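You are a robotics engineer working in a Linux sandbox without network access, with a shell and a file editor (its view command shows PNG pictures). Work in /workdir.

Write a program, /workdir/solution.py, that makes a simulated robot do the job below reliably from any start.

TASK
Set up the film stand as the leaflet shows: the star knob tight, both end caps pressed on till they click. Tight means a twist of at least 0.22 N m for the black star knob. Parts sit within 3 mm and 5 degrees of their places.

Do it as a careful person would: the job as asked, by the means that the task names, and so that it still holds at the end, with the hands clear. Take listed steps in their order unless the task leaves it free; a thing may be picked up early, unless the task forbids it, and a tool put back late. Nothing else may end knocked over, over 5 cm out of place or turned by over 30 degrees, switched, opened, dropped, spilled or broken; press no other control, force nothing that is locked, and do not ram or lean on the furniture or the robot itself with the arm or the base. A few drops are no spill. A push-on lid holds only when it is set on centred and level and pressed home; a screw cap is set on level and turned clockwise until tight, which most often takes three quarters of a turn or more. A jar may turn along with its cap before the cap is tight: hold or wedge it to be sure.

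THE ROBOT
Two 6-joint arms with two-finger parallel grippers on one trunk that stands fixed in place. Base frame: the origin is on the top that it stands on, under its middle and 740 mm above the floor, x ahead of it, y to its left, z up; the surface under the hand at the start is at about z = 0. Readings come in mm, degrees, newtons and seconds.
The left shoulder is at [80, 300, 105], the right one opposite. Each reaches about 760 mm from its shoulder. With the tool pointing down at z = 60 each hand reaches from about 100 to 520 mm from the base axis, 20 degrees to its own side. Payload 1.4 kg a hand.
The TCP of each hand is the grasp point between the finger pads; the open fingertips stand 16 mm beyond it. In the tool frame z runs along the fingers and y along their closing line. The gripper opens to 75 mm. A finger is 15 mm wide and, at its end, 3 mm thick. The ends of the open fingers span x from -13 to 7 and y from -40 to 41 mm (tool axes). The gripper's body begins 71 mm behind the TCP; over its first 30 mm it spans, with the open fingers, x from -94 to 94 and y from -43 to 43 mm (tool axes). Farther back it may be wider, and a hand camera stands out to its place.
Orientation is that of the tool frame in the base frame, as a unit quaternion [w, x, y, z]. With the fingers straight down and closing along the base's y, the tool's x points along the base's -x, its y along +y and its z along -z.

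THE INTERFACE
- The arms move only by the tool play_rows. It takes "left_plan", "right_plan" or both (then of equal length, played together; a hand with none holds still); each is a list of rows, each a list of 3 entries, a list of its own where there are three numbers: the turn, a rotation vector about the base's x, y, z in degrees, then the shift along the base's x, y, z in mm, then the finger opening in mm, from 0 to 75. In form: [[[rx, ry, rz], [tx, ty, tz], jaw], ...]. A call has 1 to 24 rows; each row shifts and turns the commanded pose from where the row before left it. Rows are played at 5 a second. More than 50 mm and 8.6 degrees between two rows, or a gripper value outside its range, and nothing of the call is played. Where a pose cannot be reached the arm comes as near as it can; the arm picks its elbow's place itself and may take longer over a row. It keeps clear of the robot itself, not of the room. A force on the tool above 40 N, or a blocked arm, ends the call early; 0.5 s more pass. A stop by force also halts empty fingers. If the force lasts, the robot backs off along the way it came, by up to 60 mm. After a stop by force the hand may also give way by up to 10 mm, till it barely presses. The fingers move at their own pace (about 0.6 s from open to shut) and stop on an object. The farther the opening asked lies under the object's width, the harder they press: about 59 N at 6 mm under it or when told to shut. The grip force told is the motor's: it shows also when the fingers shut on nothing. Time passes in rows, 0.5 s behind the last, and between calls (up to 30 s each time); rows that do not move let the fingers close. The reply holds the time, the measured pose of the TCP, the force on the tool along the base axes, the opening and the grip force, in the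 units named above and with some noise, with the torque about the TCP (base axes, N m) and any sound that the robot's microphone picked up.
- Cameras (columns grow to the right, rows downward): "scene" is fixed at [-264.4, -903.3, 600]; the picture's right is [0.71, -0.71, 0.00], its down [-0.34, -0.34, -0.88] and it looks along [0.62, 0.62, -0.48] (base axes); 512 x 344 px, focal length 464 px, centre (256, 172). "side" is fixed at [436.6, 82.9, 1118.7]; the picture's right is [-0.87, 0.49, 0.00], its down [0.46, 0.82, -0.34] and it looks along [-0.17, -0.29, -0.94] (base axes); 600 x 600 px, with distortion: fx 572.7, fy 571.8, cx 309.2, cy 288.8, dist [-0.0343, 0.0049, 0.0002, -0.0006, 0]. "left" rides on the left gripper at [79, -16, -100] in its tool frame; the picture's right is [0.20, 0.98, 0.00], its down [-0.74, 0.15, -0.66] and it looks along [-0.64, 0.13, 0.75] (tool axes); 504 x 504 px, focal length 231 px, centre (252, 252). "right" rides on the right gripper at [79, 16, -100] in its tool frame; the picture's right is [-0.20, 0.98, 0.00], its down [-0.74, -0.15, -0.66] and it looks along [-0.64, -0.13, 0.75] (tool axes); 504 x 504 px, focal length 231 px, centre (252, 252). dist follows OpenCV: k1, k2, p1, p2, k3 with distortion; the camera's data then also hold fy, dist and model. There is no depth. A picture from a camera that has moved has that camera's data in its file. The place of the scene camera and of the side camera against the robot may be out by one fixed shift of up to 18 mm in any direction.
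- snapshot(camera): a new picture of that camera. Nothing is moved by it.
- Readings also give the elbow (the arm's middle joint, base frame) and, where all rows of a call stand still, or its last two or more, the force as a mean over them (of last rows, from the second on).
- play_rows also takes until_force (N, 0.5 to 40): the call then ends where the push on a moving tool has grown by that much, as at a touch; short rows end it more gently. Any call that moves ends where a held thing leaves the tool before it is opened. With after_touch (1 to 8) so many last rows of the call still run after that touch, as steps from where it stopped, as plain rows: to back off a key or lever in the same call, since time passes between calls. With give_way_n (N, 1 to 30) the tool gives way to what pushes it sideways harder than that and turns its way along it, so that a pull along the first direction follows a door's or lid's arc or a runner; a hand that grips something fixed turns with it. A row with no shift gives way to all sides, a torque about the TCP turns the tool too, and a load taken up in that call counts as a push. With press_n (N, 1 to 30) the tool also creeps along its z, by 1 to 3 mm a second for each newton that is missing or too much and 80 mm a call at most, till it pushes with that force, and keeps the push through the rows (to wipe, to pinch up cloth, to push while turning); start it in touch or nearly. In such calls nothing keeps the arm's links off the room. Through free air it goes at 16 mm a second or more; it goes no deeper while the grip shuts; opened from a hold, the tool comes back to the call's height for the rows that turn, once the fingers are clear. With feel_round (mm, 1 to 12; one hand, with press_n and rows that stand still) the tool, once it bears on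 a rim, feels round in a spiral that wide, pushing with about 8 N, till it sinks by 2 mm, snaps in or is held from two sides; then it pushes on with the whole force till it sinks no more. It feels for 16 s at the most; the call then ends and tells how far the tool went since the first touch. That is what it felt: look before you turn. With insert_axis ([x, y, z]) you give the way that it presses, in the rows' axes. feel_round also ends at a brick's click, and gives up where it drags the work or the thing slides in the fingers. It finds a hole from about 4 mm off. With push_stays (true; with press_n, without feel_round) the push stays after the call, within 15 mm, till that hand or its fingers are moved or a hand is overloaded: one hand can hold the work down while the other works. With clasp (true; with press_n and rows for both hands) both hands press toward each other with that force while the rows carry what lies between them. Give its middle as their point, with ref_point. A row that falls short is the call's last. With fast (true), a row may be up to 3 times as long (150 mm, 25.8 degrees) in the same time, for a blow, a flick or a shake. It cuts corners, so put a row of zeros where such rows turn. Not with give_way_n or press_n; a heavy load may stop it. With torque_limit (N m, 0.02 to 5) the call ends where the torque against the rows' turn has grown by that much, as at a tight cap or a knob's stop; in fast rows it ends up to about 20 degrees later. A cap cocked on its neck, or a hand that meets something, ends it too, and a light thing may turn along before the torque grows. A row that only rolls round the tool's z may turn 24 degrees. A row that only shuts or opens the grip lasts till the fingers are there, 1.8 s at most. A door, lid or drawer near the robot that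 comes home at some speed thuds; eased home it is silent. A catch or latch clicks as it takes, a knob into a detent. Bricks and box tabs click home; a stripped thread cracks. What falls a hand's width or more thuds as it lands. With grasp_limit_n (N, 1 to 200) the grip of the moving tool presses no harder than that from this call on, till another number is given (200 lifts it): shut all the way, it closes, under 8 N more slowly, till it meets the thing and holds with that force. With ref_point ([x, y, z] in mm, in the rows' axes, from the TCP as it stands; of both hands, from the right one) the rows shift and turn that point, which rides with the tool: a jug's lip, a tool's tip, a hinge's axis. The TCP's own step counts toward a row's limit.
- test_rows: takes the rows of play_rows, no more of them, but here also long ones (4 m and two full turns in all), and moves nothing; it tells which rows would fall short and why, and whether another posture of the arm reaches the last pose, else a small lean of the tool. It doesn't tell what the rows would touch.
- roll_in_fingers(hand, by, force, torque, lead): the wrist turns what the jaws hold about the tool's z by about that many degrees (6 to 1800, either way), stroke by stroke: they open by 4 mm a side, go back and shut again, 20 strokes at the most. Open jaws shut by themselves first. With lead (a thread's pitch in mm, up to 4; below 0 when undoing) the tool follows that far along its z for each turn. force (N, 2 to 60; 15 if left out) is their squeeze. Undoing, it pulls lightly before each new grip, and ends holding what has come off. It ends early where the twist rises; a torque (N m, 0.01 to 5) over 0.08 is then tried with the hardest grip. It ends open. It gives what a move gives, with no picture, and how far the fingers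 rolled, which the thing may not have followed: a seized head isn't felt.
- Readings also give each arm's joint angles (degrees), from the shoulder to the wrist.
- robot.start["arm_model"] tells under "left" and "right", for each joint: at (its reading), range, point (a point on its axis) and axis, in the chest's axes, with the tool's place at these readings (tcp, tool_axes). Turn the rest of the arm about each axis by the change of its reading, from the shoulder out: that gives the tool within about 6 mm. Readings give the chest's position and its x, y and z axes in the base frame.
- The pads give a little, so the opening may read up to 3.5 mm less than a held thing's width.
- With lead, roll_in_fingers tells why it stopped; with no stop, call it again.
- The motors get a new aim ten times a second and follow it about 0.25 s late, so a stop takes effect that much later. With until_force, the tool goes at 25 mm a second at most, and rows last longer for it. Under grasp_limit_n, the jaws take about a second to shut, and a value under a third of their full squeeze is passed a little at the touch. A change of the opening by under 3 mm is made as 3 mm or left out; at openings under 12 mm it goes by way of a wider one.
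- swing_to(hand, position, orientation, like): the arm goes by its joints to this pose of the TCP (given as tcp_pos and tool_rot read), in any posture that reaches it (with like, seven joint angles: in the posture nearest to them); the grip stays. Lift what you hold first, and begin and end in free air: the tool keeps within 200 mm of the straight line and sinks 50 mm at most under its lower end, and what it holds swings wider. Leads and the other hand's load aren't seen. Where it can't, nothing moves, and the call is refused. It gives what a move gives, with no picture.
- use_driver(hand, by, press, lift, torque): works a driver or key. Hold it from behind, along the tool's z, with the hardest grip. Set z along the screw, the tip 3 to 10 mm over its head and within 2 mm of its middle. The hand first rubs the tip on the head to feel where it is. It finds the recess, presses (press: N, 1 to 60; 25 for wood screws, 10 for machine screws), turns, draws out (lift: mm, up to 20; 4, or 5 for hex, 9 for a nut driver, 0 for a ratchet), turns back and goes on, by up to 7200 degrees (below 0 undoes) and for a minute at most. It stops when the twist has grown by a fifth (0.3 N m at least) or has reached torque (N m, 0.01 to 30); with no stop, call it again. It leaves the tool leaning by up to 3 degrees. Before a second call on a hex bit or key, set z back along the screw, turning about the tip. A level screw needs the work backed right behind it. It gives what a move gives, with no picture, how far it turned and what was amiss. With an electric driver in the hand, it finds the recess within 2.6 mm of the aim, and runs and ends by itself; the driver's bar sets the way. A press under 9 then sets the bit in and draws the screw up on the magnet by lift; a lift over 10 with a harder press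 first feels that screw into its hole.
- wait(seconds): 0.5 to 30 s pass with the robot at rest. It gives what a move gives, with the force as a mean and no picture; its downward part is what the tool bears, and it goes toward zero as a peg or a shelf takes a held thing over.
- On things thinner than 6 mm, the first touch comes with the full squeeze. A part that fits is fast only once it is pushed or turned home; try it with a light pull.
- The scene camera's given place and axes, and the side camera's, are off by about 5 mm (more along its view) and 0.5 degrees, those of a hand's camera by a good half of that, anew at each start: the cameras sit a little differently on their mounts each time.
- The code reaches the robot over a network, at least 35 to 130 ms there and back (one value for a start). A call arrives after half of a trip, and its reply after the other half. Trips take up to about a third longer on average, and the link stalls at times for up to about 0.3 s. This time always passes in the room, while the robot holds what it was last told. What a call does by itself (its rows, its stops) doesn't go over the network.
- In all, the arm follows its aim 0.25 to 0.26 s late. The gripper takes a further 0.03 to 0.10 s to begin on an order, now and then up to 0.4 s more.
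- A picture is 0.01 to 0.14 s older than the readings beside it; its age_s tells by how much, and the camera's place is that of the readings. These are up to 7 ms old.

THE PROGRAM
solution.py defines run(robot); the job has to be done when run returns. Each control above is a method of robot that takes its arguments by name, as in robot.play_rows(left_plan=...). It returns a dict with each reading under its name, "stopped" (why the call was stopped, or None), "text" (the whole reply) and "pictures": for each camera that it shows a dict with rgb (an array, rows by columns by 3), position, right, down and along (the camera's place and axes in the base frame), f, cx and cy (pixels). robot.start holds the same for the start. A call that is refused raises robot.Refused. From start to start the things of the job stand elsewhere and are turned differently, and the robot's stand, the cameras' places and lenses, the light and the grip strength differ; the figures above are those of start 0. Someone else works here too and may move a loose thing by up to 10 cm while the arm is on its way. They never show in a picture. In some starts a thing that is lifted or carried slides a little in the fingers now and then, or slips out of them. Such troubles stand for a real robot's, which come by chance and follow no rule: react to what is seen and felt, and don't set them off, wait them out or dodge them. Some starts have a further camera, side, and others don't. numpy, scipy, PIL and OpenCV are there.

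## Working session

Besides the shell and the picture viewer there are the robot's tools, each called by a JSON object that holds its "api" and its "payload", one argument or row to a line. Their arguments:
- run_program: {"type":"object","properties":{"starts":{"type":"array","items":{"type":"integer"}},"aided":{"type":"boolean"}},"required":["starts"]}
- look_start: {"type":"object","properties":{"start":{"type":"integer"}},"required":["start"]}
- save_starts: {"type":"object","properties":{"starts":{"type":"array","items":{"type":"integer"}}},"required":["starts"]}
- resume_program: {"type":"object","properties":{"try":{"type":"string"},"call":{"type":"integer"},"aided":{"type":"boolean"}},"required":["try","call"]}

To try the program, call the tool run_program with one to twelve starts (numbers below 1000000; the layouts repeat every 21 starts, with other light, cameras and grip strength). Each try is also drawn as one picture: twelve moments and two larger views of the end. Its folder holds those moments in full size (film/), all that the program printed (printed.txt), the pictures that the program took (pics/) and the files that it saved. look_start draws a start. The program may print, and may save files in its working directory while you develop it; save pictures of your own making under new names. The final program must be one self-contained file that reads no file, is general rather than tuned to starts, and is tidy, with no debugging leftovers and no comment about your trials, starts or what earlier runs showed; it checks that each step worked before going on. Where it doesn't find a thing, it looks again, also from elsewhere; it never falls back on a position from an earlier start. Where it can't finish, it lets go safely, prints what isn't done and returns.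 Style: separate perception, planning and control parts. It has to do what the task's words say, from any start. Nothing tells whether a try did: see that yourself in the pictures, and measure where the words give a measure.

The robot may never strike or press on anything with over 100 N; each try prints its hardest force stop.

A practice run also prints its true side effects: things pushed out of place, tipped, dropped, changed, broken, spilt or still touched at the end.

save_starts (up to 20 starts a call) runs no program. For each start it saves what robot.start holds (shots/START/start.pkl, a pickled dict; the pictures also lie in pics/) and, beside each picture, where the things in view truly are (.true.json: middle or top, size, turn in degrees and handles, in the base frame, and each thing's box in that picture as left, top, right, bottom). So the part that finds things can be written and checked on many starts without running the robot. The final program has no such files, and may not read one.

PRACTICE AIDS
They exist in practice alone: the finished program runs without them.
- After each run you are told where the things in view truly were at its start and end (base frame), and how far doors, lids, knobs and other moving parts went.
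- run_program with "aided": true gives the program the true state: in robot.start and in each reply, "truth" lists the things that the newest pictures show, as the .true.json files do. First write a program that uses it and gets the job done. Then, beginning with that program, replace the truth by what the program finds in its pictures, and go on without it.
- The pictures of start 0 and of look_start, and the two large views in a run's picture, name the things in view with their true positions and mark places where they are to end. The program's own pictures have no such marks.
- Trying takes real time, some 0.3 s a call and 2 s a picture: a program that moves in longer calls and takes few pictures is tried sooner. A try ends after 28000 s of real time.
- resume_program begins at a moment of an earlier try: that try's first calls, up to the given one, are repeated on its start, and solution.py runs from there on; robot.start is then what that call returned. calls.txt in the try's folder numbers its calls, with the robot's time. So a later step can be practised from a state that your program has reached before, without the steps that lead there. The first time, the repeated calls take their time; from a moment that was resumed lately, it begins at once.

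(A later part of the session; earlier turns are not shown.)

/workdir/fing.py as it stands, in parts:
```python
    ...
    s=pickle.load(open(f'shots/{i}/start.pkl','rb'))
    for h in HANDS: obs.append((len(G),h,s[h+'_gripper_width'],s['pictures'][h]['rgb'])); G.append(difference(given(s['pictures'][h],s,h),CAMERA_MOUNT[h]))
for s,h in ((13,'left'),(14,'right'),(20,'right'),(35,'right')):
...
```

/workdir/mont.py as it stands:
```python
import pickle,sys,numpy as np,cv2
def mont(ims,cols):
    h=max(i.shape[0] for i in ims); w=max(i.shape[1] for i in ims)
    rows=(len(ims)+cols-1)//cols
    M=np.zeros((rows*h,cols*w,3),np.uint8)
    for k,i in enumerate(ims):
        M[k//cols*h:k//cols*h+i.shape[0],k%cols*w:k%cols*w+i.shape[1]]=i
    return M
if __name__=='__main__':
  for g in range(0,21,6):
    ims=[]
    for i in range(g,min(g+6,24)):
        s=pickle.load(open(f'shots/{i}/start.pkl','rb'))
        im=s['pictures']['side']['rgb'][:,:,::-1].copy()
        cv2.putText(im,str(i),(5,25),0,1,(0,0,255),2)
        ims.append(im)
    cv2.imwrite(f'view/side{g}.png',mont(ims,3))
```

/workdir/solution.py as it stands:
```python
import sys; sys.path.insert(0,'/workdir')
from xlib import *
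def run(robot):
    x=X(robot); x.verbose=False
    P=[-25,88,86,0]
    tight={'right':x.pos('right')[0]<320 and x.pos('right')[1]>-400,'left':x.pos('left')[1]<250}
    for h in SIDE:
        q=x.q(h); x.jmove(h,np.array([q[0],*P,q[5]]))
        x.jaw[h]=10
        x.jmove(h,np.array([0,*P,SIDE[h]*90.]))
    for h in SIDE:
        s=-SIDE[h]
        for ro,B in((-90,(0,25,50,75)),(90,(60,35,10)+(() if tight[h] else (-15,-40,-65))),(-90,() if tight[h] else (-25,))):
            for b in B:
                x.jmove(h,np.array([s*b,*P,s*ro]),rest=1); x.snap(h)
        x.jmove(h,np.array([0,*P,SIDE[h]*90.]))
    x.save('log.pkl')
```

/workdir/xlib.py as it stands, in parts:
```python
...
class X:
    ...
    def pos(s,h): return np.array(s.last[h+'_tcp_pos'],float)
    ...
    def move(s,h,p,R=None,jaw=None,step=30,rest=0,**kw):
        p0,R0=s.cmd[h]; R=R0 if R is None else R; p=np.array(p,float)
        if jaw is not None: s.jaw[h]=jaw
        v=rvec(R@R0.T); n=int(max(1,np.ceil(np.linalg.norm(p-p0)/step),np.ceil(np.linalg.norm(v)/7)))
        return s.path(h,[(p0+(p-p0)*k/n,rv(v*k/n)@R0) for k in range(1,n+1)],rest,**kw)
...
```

{"api": "run_program", "payload": {
  "starts": [0,1,2,3,4,5,6,7,8,9,10]
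}}

```text
start 0: the program ran to its end; ended at 64 s after 50 calls; force stops 0; side effects: none; picture: runs/010_start0/film.png
truly, at the start (base frame, mm): cork brake disc middle [344.0, 16.0, 5.0], turned -126.0 degrees; red core plug middle [520.0, 46.0, 15.0], turned 92.0 degrees; black film roll middle [454.0, -71.0, 30.0], turned 80.0 degrees; yellow core plug middle [146.0, -27.0, 15.0], turned 171.0 degrees; steel pressure ring middle [390.0, 150.0, 5.0], turned -4.0 degrees; white guide roller middle [481.0, -252.0, 38.0], turned 125.0 degrees; white guide roller middle [253.0, -227.0, 38.0], turned -173.0 degrees; tie bar middle [238.0, -198.0, 5.0], turned 162.0 degrees; black star knob middle [371.0, -678.0, 12.0], turned -105.0 degrees; green end cap middle [250.0, -327.0, 8.0], turned -105.0 degrees; green end cap middle [266.0, -587.0, 8.0], turned 151.0 degrees; roller holder middle [420.0, -485.0, 20.0], turned -90.0 degrees; leaflet middle [634.0, -231.0, 133.0], turned -97.0 degrees
truly, at the end (base frame, mm): cork brake disc middle [344.0, 16.0, 5.0], turned -126.0 degrees; red core plug middle [520.0, 46.0, 15.0], turned 92.0 degrees; black film roll middle [454.0, -71.0, 30.0], turned 80.0 degrees; yellow core plug middle [146.0, -27.0, 15.0], turned 171.0 degrees; steel pressure ring middle [390.0, 150.0, 5.0], turned -4.0 degrees; white guide roller middle [481.0, -252.0, 38.0], turned 125.0 degrees; white guide roller middle [253.0, -227.0, 38.0], turned -173.0 degrees; tie bar middle [238.0, -198.0, 5.0], turned 162.0 degrees; black star knob middle [371.0, -678.0, 12.0], turned -105.0 degrees; green end cap middle [250.0, -327.0, 8.0], turned -105.0 degrees; green end cap middle [266.0, -587.0, 8.0], turned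 151.0 degrees; roller holder middle [420.0, -485.0, 20.0], turned -90.0 degrees; leaflet middle [634.0, -231.0, 133.0], turned -97.0 degrees

start 1: the program ran to its end; ended at 56 s after 42 calls; force stops 0; side effects: none; picture: runs/010_start1/film.png
truly, at the start (base frame, mm): cork brake disc middle [293.0, 310.0, 5.0], turned 6.0 degrees; red core plug middle [486.0, 294.0, 15.0], turned -19.0 degrees; black film roll middle [547.0, 211.0, 30.0], turned -84.0 degrees; yellow core plug middle [452.0, 451.0, 15.0], turned -29.0 degrees; steel pressure ring middle [622.0, 317.0, 5.0], turned 42.0 degrees; white guide roller middle [210.0, 186.0, 38.0], turned 149.0 degrees; white guide roller middle [71.0, -120.0, 38.0], turned -44.0 degrees; tie bar middle [265.0, 181.0, 5.0], turned 21.0 degrees; black star knob middle [156.0, -18.0, 12.0], turned 85.0 degrees; green end cap middle [190.0, 134.0, 8.0], turned 80.0 degrees; green end cap middle [75.0, 42.0, 8.0], turned -118.0 degrees; roller holder middle [237.0, -74.0, 20.0], turned -135.0 degrees; leaflet middle [501.0, -92.0, 133.0], turned -131.0 degrees
truly, at the end (base frame, mm): cork brake disc middle [293.0, 310.0, 5.0], turned 6.0 degrees; red core plug middle [486.0, 294.0, 15.0], turned -19.0 degrees; black film roll middle [547.0, 211.0, 30.0], turned -84.0 degrees; yellow core plug middle [452.0, 451.0, 15.0], turned -29.0 degrees; steel pressure ring middle [622.0, 317.0, 5.0], turned 42.0 degrees; white guide roller middle [210.0, 186.0, 38.0], turned 149.0 degrees; white guide roller middle [71.0, -120.0, 38.0], turned -44.0 degrees; tie bar middle [265.0, 181.0, 5.0], turned 21.0 degrees; black star knob middle [156.0, -18.0, 12.0], turned 85.0 degrees; green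 end cap middle [190.0, 134.0, 8.0], turned 80.0 degrees; green end cap middle [75.0, 42.0, 8.0], turned -118.0 degrees; leaflet middle [501.0, -92.0, 133.0], turned -131.0 degrees; roller holder middle [237.0, -74.0, 20.0], turned -135.0 degrees

start 2: the program ran to its end; ended at 55 s after 42 calls; force stops 0; side effects: none; picture: runs/010_start2/film.png
truly, at the start (base frame, mm): cork brake disc middle [432.0, 309.0, 5.0], turned -12.0 degrees; red core plug middle [381.0, 420.0, 15.0], turned 63.0 degrees; black film roll middle [669.0, 431.0, 30.0], turned -75.0 degrees; yellow core plug middle [286.0, 287.0, 15.0], turned -15.0 degrees; steel pressure ring middle [481.0, 558.0, 5.0], turned -4.0 degrees; white guide roller middle [123.0, -3.0, 38.0], turned -147.0 degrees; white guide roller middle [384.0, 134.0, 50.0], turned 15.0 degrees; tie bar middle [139.0, 118.0, 5.0], turned 74.0 degrees; black star knob middle [52.0, -89.0, 12.0], turned 53.0 degrees; green end cap middle [356.0, -150.0, 8.0], turned -95.0 degrees; green end cap middle [289.0, -156.0, 8.0], turned -44.0 degrees; roller holder middle [237.0, -74.0, 20.0], turned -135.0 degrees; leaflet middle [560.0, 0.0, 133.0], turned -130.0 degrees
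truly, at the end (base frame, mm): cork brake disc middle [432.0, 309.0, 5.0], turned -12.0 degrees; red core plug middle [381.0, 420.0, 15.0], turned 63.0 degrees; black film roll middle [669.0, 431.0, 30.0], turned -75.0 degrees; yellow core plug middle [286.0, 287.0, 15.0], turned -15.0 degrees; steel pressure ring middle [481.0, 558.0, 5.0], turned -4.0 degrees; white guide roller middle [123.0, -3.0, 38.0], turned -147.0 degrees; white guide roller middle [384.0, 134.0, 50.0], turned 15.0 degrees; tie bar middle [139.0, 118.0, 5.0], turned 74.0 degrees; black star knob middle [52.0, -89.0, 12.0], turned 53.0 degrees; green end cap middle [356.0, -150.0, 8.0], turned -95.0 degrees; green end cap middle [289.0, -156.0, 8.0], turned -44.0 degrees; roller holder middle [237.0, -74.0, 20.0], turned -135.0 degrees; leaflet middle [560.0, 0.0, 133.0], turned -130.0 degrees

start 3: the program ran to its end; ended at 57 s after 42 calls; force stops 0; side effects: none; picture: runs/010_start3/film.png
truly, at the start (base frame, mm): cork brake disc middle [46.0, -122.0, 5.0], turned 5.0 degrees; red core plug middle [238.0, 57.0, 15.0], turned -141.0 degrees; black film roll middle [171.0, 213.0, 30.0], turned 15.0 degrees; yellow core plug middle [201.0, -162.0, 15.0], turned 139.0 degrees; steel pressure ring middle [166.0, 80.0, 5.0], turned -56.0 degrees; white guide roller middle [658.0, -413.0, 38.0], turned -166.0 degrees; white guide roller middle [467.0, -259.0, 38.0], turned 89.0 degrees; tie bar middle [456.0, -406.0, 5.0], turned 84.0 degrees; black star knob middle [644.0, -317.0, 12.0], turned -143.0 degrees; green end cap middle [334.0, -319.0, 8.0], turned -165.0 degrees; green end cap middle [292.0, -298.0, 8.0], turned 89.0 degrees; roller holder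 middle [537.0, -261.0, 20.0], turned -38.0 degrees; leaflet middle [580.0, -3.0, 133.0], turned -37.0 degrees
truly, at the end (base frame, mm): cork brake disc middle [46.0, -122.0, 5.0], turned 5.0 degrees; red core plug middle [238.0, 57.0, 15.0], turned -141.0 degrees; black film roll middle [171.0, 213.0, 30.0], turned 15.0 degrees; yellow core plug middle [201.0, -162.0, 15.0], turned 139.0 degrees; steel pressure ring middle [166.0, 80.0, 5.0], turned -56.0 degrees; white guide roller middle [658.0, -413.0, 38.0], turned -166.0 degrees; white guide roller middle [467.0, -259.0, 38.0], turned 89.0 degrees; tie bar middle [456.0, -406.0, 5.0], turned 84.0 degrees; black star knob middle [644.0, -317.0, 12.0], turned -143.0 degrees; green end cap middle [334.0, -319.0, 8.0], turned -165.0 degrees; green end cap middle [292.0, -298.0, 8.0], turned 89.0 degrees; roller holder middle [537.0, -261.0, 20.0], turned -38.0 degrees; leaflet middle [576.0, -6.0, 133.0], turned -35.0 degrees

start 4: the program ran to its end; ended at 54 s after 42 calls; force stops 0; side effects: none; picture: runs/010_start4/film.png
truly, at the start (base frame, mm): cork brake disc middle [286.0, 267.0, 5.0], turned -158.0 degrees; red core plug middle [525.0, 181.0, 15.0], turned 150.0 degrees; black film roll middle [440.0, 275.0, 30.0], turned 46.0 degrees; yellow core plug middle [548.0, 334.0, 15.0], turned 8.0 degrees; steel pressure ring middle [413.0, 19.0, 5.0], turned 157.0 degrees; white guide roller middle [387.0, -10.0, 38.0], turned 91.0 degrees; white guide roller middle [234.0, -18.0, 38.0], turned 117.0 degrees; tie bar middle [218.0, 181.0, 5.0], turned -92.0 degrees; black star knob middle [118.0, -61.0, 12.0], turned -176.0 degrees; green end cap middle [153.0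, 130.0, 8.0], turned 105.0 degrees; green end cap middle [272.0, -163.0, 8.0], turned -83.0 degrees; roller holder middle [202.0, -110.0, 20.0], turned -135.0 degrees; leaflet middle [556.0, -75.0, 133.0], turned -143.0 degrees
truly, at the end (base frame, mm): cork brake disc middle [286.0, 267.0, 5.0], turned -158.0 degrees; red core plug middle [525.0, 181.0, 15.0], turned 150.0 degrees; black film roll middle [440.0, 275.0, 30.0], turned 46.0 degrees; yellow core plug middle [548.0, 334.0, 15.0], turned 8.0 degrees; steel pressure ring middle [413.0, 19.0, 5.0], turned 157.0 degrees; white guide roller middle [387.0, -10.0, 38.0], turned 91.0 degrees; white guide roller middle [234.0, -18.0, 38.0], turned 117.0 degrees; tie bar middle [218.0, 181.0, 5.0], turned -92.0 degrees; black star knob middle [118.0, -61.0, 12.0], turned -176.0 degrees; green end cap middle [153.0, 130.0, 8.0], turned 105.0 degrees; green end cap middle [272.0, -163.0, 8.0], turned -83.0 degrees; roller holder middle [202.0, -110.0, 20.0], turned -135.0 degrees; leaflet middle [556.0, -75.0, 133.0], turned -143.0 degrees

start 5: the program ran to its end; ended at 55 s after 42 calls; force stops 0; side effects: none; picture: runs/010_start5/film.png
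truly, at the start (base frame, mm): cork brake disc middle [468.0, 545.0, 5.0], turned 72.0 degrees; red core plug middle [351.0, 404.0, 15.0], turned -163.0 degrees; black film roll middle [628.0, 198.0, 30.0], turned 57.0 degrees; yellow core plug middle [545.0, 239.0, 15.0], turned -125.0 degrees; steel pressure ring middle [530.0, 378.0, 5.0], turned -134.0 degrees; white guide roller middle [390.0, 258.0, 50.0], turned 56.0 degrees; white guide roller middle [124.0, -74.0, 38.0], turned 151.0 degrees; tie bar middle [241.0, 322.0, 5.0], turned 52.0 degrees; black star knob middle [157.0, 73.0, 12.0], turned -25.0 degrees; green end cap middle [322.0, 312.0, 8.0], turned -131.0 degrees; green end cap middle [220.0, 90.0, 8.0], turned 166.0 degrees; leaflet middle [435.0, -23.0, 133.0], turned -133.0 degrees; roller holder middle [237.0, -4.0, 20.0], turned -135.0 degrees
truly, at the end (base frame, mm): cork brake disc middle [468.0, 545.0, 5.0], turned 72.0 degrees; red core plug middle [351.0, 404.0, 15.0], turned -163.0 degrees; black film roll middle [628.0, 198.0, 30.0], turned 57.0 degrees; yellow core plug middle [545.0, 239.0, 15.0], turned -125.0 degrees; steel pressure ring middle [530.0, 378.0, 5.0], turned -134.0 degrees; white guide roller middle [390.0, 258.0, 50.0], turned 56.0 degrees; white guide roller middle [124.0, -74.0, 38.0], turned 151.0 degrees; tie bar middle [241.0, 322.0, 5.0], turned 52.0 degrees; black star knob middle [157.0, 73.0, 12.0], turned -25.0 degrees; green end cap middle [322.0, 312.0, 8.0], turned -131.0 degrees; green end cap middle [220.0, 90.0, 8.0], turned 166.0 degrees; leaflet middle [435.0, -23.0, 133.0], turned -133.0 degrees; roller holder middle [237.0, -4.0, 20.0], turned -135.0 degrees

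start 6: the program ran to its end; ended at 62 s after 50 calls; force stops 0; side effects: none; picture: runs/010_start6/film.png
truly, at the start (base frame, mm): cork brake disc middle [486.0, -20.0, 5.0], turned -46.0 degrees; red core plug middle [301.0, 41.0, 15.0], turned -20.0 degrees; black film roll middle [461.0, -267.0, 30.0], turned -61.0 degrees; yellow core plug middle [249.0, -268.0, 15.0], turned -162.0 degrees; steel pressure ring middle [325.0, 150.0, 5.0], turned 171.0 degrees; white guide roller middle [429.0, -571.0, 38.0], turned -52.0 degrees; white guide roller middle [233.0, -487.0, 38.0], turned 95.0 degrees; tie bar middle [283.0, -412.0, 5.0], turned 108.0 degrees; black star knob middle [310.0, -661.0, 12.0], turned 87.0 degrees; green end cap middle [182.0, -303.0, 8.0], turned 134.0 degrees; green end cap middle [148.0, -496.0, 8.0], turned 47.0 degrees; roller holder middle [420.0, -485.0, 20.0], turned -90.0 degrees; leaflet middle [633.0, -295.0, 133.0], turned -87.0 degrees
truly, at the end (base frame, mm): cork brake disc middle [486.0, -20.0, 5.0], turned -46.0 degrees; red core plug middle [301.0, 41.0, 15.0], turned -20.0 degrees; black film roll middle [461.0, -267.0, 30.0], turned -61.0 degrees; yellow core plug middle [249.0, -268.0, 15.0], turned -162.0 degrees; steel pressure ring middle [325.0, 150.0, 5.0], turned 171.0 degrees; white guide roller middle [429.0, -571.0, 38.0], turned -52.0 degrees; white guide roller middle [233.0, -487.0, 38.0], turned 95.0 degrees; tie bar middle [283.0, -412.0, 5.0], turned 108.0 degrees; black star knob middle [310.0, -661.0, 12.0], turned 87.0 degrees; green end cap middle [182.0, -303.0, 8.0], turned 134.0 degrees; green end cap middle [148.0, -496.0, 8.0], turned 47.0 degrees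; roller holder middle [420.0, -485.0, 20.0], turned -90.0 degrees; leaflet middle [633.0, -295.0, 133.0], turned -87.0 degrees

start 7: the program ran to its end; ended at 56 s after 42 calls; force stops 0; side effects: none; picture: runs/010_start7/film.png
truly, at the start (base frame, mm): cork brake disc middle [154.0, 244.0, 5.0], turned 149.0 degrees; red core plug middle [567.0, 380.0, 15.0], turned 168.0 degrees; black film roll middle [236.0, 386.0, 30.0], turned 152.0 degrees; yellow core plug middle [348.0, 461.0, 15.0], turned -113.0 degrees; steel pressure ring middle [515.0, 200.0, 5.0], turned -170.0 degrees; white guide roller middle [139.0, -53.0, 38.0], turned -176.0 degrees; white guide roller middle [134.0, 37.0, 38.0], turned 150.0 degrees; tie bar middle [159.0, 125.0, 5.0], turned 128.0 degrees; black star knob middle [206.0, -175.0, 12.0], turned 138.0 degrees; green end cap middle [305.0, 323.0, 8.0], turned 86.0 degrees; green end cap middle [263.0, 241.0, 8.0], turned 103.0 degrees; leaflet middle [503.0, -37.0, 133.0], turned -130.0 degrees; roller holder middle [237.0, -4.0, 20.0], turned -135.0 degrees
truly, at the end (base frame, mm): cork brake disc middle [154.0, 244.0, 5.0], turned 149.0 degrees; red core plug middle [567.0, 380.0, 15.0], turned 168.0 degrees; black film roll middle [236.0, 386.0, 30.0], turned 152.0 degrees; yellow core plug middle [348.0, 461.0, 15.0], turned -113.0 degrees; steel pressure ring middle [515.0, 200.0, 5.0], turned -170.0 degrees; white guide roller middle [139.0, -53.0, 38.0], turned -176.0 degrees; white guide roller middle [134.0, 37.0, 38.0], turned 150.0 degrees; tie bar middle [159.0, 125.0, 5.0], turned 128.0 degrees; black star knob middle [206.0, -175.0, 12.0], turned 138.0 degrees; green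 end cap middle [305.0, 323.0, 8.0], turned 86.0 degrees; green end cap middle [263.0, 241.0, 8.0], turned 103.0 degrees; leaflet middle [503.0, -37.0, 133.0], turned -130.0 degrees; roller holder middle [237.0, -4.0, 20.0], turned -135.0 degrees

start 8: the program ran to its end; ended at 54 s after 42 calls; force stops 0; side effects: none; picture: runs/010_start8/film.png
truly, at the start (base frame, mm): cork brake disc middle [497.0, 212.0, 5.0], turned -64.0 degrees; red core plug middle [551.0, 451.0, 15.0], turned -34.0 degrees; black film roll middle [269.0, 306.0, 30.0], turned 176.0 degrees; yellow core plug middle [469.0, 383.0, 15.0], turned -2.0 degrees; steel pressure ring middle [711.0, 321.0, 5.0], turned -166.0 degrees; white guide roller middle [264.0, -35.0, 38.0], turned -113.0 degrees; white guide roller middle [157.0, 218.0, 38.0], turned -58.0 degrees; tie bar middle [68.0, 141.0, 5.0], turned 152.0 degrees; black star knob middle [-2.0, -165.0, 12.0], turned 23.0 degrees; green end cap middle [222.0, 202.0, 8.0], turned -63.0 degrees; green end cap middle [120.0, 25.0, 8.0], turned -82.0 degrees; roller holder middle [166.0, -74.0, 20.0], turned -135.0 degrees; leaflet middle [488.0, -42.0, 133.0], turned -142.0 degrees
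truly, at the end (base frame, mm): cork brake disc middle [497.0, 212.0, 5.0], turned -64.0 degrees; red core plug middle [551.0, 451.0, 15.0], turned -34.0 degrees; black film roll middle [269.0, 306.0, 30.0], turned 176.0 degrees; yellow core plug middle [469.0, 383.0, 15.0], turned -2.0 degrees; steel pressure ring middle [711.0, 321.0, 5.0], turned -166.0 degrees; white guide roller middle [264.0, -35.0, 38.0], turned -113.0 degrees; white guide roller middle [157.0, 218.0, 38.0], turned -58.0 degrees; tie bar middle [68.0, 141.0, 5.0], turned 152.0 degrees; black star knob middle [-2.0, -165.0, 12.0], turned 23.0 degrees; green end cap middle [222.0, 202.0, 8.0], turned -63.0 degrees; green end cap middle [120.0, 25.0, 8.0], turned -82.0 degrees; roller holder middle [166.0, -74.0, 20.0], turned -135.0 degrees; leaflet middle [488.0, -42.0, 133.0], turned -142.0 degrees

start 9: the program ran to its end; ended at 55 s after 42 calls; force stops 0; side effects: none; picture: runs/010_start9/film.png
truly, at the start (base frame, mm): cork brake disc middle [307.0, 352.0, 5.0], turned -75.0 degrees; red core plug middle [533.0, 378.0, 15.0], turned 163.0 degrees; black film roll middle [189.0, 223.0, 30.0], turned -35.0 degrees; yellow core plug middle [653.0, 429.0, 15.0], turned 151.0 degrees; steel pressure ring middle [388.0, 308.0, 5.0], turned 59.0 degrees; white guide roller middle [221.0, 81.0, 38.0], turned -36.0 degrees; white guide roller middle [61.0, 171.0, 48.0], turned 85.0 degrees; tie bar middle [30.0, 143.0, 5.0], turned -135.0 degrees; black star knob middle [84.0, -78.0, 12.0], turned 113.0 degrees; green end cap middle [178.0, 34.0, 8.0], turned -158.0 degrees; green end cap middle [238.0, -130.0, 8.0], turned 179.0 degrees; roller holder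 middle [202.0, -39.0, 20.0], turned -135.0 degrees; leaflet middle [527.0, -28.0, 133.0], turned -134.0 degrees
truly, at the end (base frame, mm): cork brake disc middle [307.0, 352.0, 5.0], turned -75.0 degrees; red core plug middle [533.0, 378.0, 15.0], turned 163.0 degrees; black film roll middle [189.0, 223.0, 30.0], turned -35.0 degrees; yellow core plug middle [653.0, 429.0, 15.0], turned 151.0 degrees; steel pressure ring middle [388.0, 308.0, 5.0], turned 59.0 degrees; white guide roller middle [221.0, 81.0, 38.0], turned -36.0 degrees; white guide roller middle [61.0, 171.0, 48.0], turned 85.0 degrees; tie bar middle [30.0, 143.0, 5.0], turned -135.0 degrees; black star knob middle [84.0, -78.0, 12.0], turned 113.0 degrees; green end cap middle [178.0, 34.0, 8.0], turned -158.0 degrees; green end cap middle [238.0, -130.0, 8.0], turned 179.0 degrees; roller holder middle [202.0, -39.0, 20.0], turned -135.0 degrees; leaflet middle [527.0, -28.0, 133.0], turned -134.0 degrees

start 10: the program ran to its end; ended at 54 s after 42 calls; force stops 0; side effects: none; picture: runs/010_start10/film.png
truly, at the start (base frame, mm): cork brake disc middle [234.0, -355.0, 5.0], turned -84.0 degrees; red core plug middle [106.0, 68.0, 15.0], turned -79.0 degrees; black film roll middle [279.0, -7.0, 30.0], turned 137.0 degrees; yellow core plug middle [82.0, -82.0, 15.0], turned 162.0 degrees; steel pressure ring middle [371.0, 68.0, 5.0], turned 123.0 degrees; white guide roller middle [257.0, -227.0, 11.0], turned -45.0 degrees; white guide roller middle [639.0, -408.0, 38.0], turned 73.0 degrees; tie bar middle [460.0, -433.0, 5.0], turned -159.0 degrees; black star knob middle [531.0, -468.0, 12.0], turned -38.0 degrees; green end cap middle [386.0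, -406.0, 8.0], turned -13.0 degrees; green end cap middle [527.0, -376.0, 8.0], turned 124.0 degrees; roller holder middle [569.0, -329.0, 20.0], turned -45.0 degrees; leaflet middle [616.0, -106.0, 133.0], turned -41.0 degrees
truly, at the end (base frame, mm): cork brake disc middle [234.0, -355.0, 5.0], turned -84.0 degrees; red core plug middle [106.0, 68.0, 15.0], turned -79.0 degrees; black film roll middle [279.0, -7.0, 30.0], turned 137.0 degrees; yellow core plug middle [82.0, -82.0, 15.0], turned 162.0 degrees; steel pressure ring middle [371.0, 68.0, 5.0], turned 123.0 degrees; white guide roller middle [257.0, -227.0, 11.0], turned -45.0 degrees; white guide roller middle [639.0, -408.0, 38.0], turned 73.0 degrees; tie bar middle [460.0, -433.0, 5.0], turned -159.0 degrees; black star knob middle [531.0, -468.0, 12.0], turned -38.0 degrees; green end cap middle [386.0, -406.0, 8.0], turned -13.0 degrees; green end cap middle [527.0, -376.0, 8.0], turned 124.0 degrees; roller holder middle [569.0, -329.0, 20.0], turned -45.0 degrees; leaflet middle [616.0, -106.0, 133.0], turned -41.0 degrees
```

```bash
cd /workdir
python -c "
import cv2,glob
from mont import mont
I=[]
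for s in (3,11,18):
    I+=[cv2.resize(cv2.imread(f'shots/{s}/pics/000_side.png'),(400,400)),cv2.resize(cv2.imread(f'shots/{s}/pics/000_scene.png'),(595,400)),cv2.resize(cv2.imread(f'shots/{s}/pics/000_left.png'),(400,400))]
import numpy as np
cv2.imwrite('/workdir/view/a.png',np.vstack([np.hstack(I[k:k+3]) for k in (0,3,6)]))"
```

```text
(no output)
```

View /workdir/view/a.png

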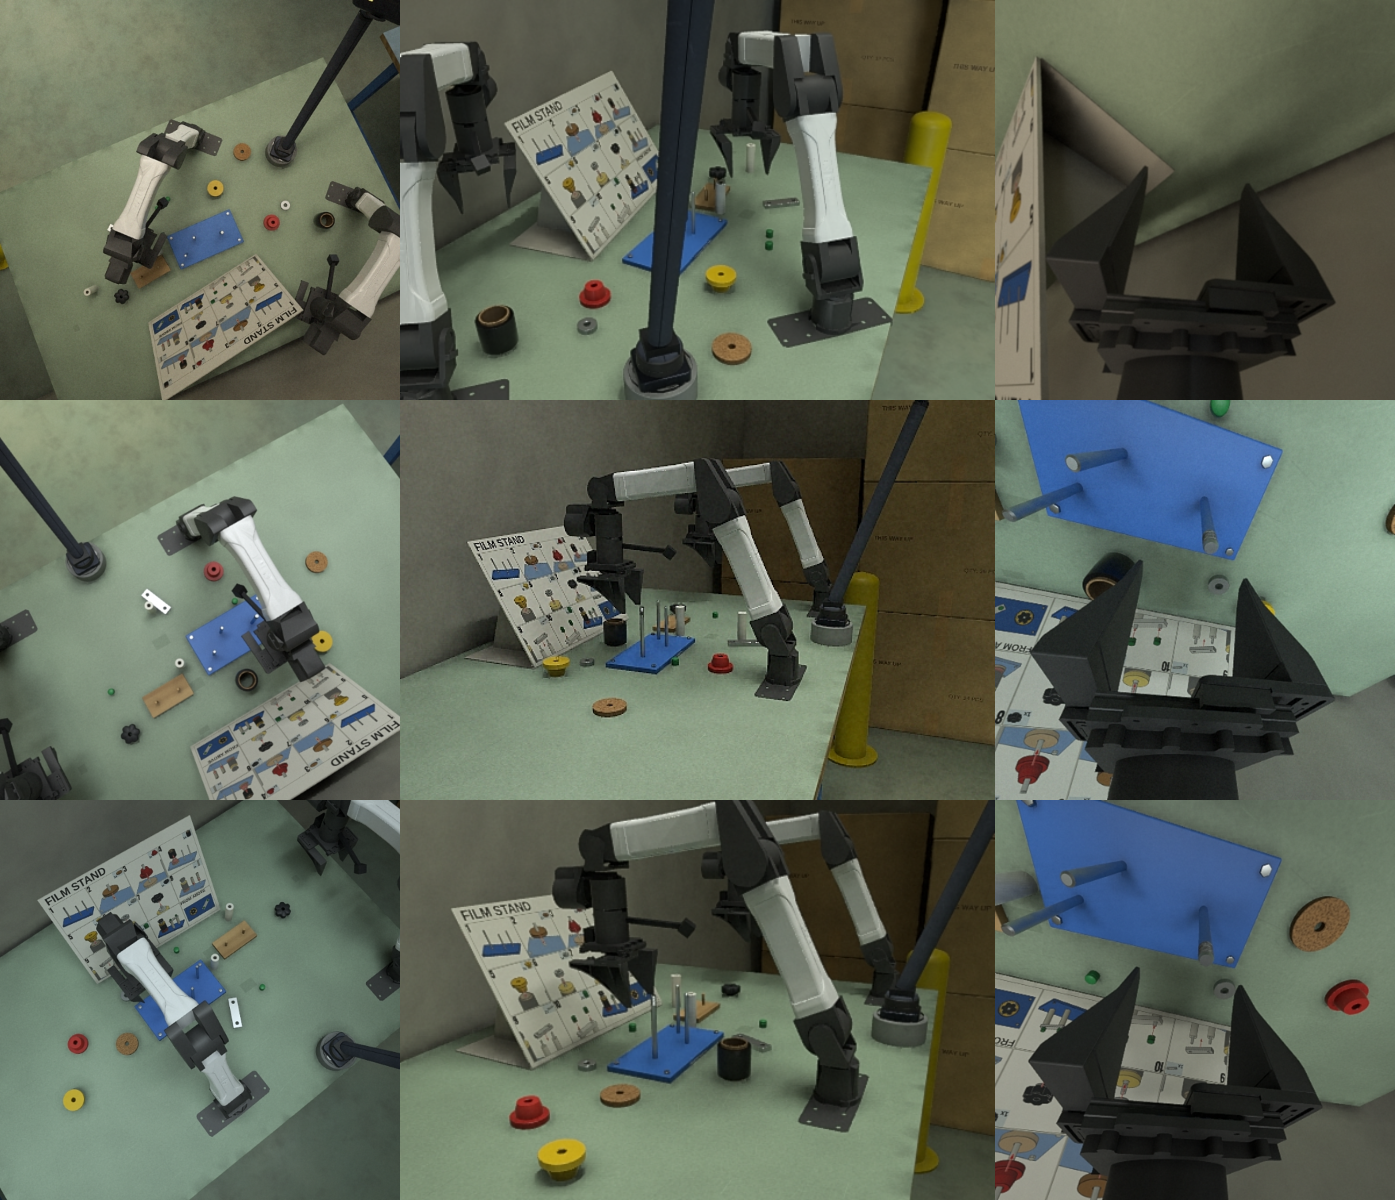

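```bash
cd /workdir
python - <<'E'
s=open('/workdir/solution.py').read()
s=s.replace("        q=x.q(h); x.jmove","""        im=robot.start['pictures'][h]['rgb'][:200].astype(float); blue=((im[...,2]>1.55*im[...,0])&(im[...,2]>1.15*im[...,1])).mean()
        x.move(h,x.pos(h)+([0,0,35] if blue>.03 else [-30,45*SIDE[h],0]))
        q=x.q(h); x.jmove""")
open('/workdir/solution.py','w').write(s)
import pickle,numpy as np
for i in range(21):
    st=pickle.load(open(f'/workdir/shots/{i}/start.pkl','rb')); o=[]
    for h in('left','right'):
        im=st['pictures'][h]['rgb'][:200].astype(float); o.append(((im[...,2]>1.55*im[...,0])&(im[...,2]>1.15*im[...,1])).mean().round(3))
    print(i,*o,end=' | ')
E
```

```text
0 0.021 0.445 | 1 0.0 0.033 | 2 0.239 0.0 | 3 0.0 0.266 | 4 0.184 0.002 | 5 0.284 0.0 | 6 0.033 0.415 | 7 0.0 0.023 | 8 0.17 0.0 | 9 0.277 0.017 | 10 0.0 0.323 | 11 0.456 0.0 | 12 0.249 0.0 | 13 0.0 0.0 | 14 0.027 0.0 | 15 0.248 0.002 | 16 0.259 0.0 | 17 0.0 0.284 | 18 0.455 0.0 | 19 0.247 0.0 | 20 0.032 0.0 | 
```

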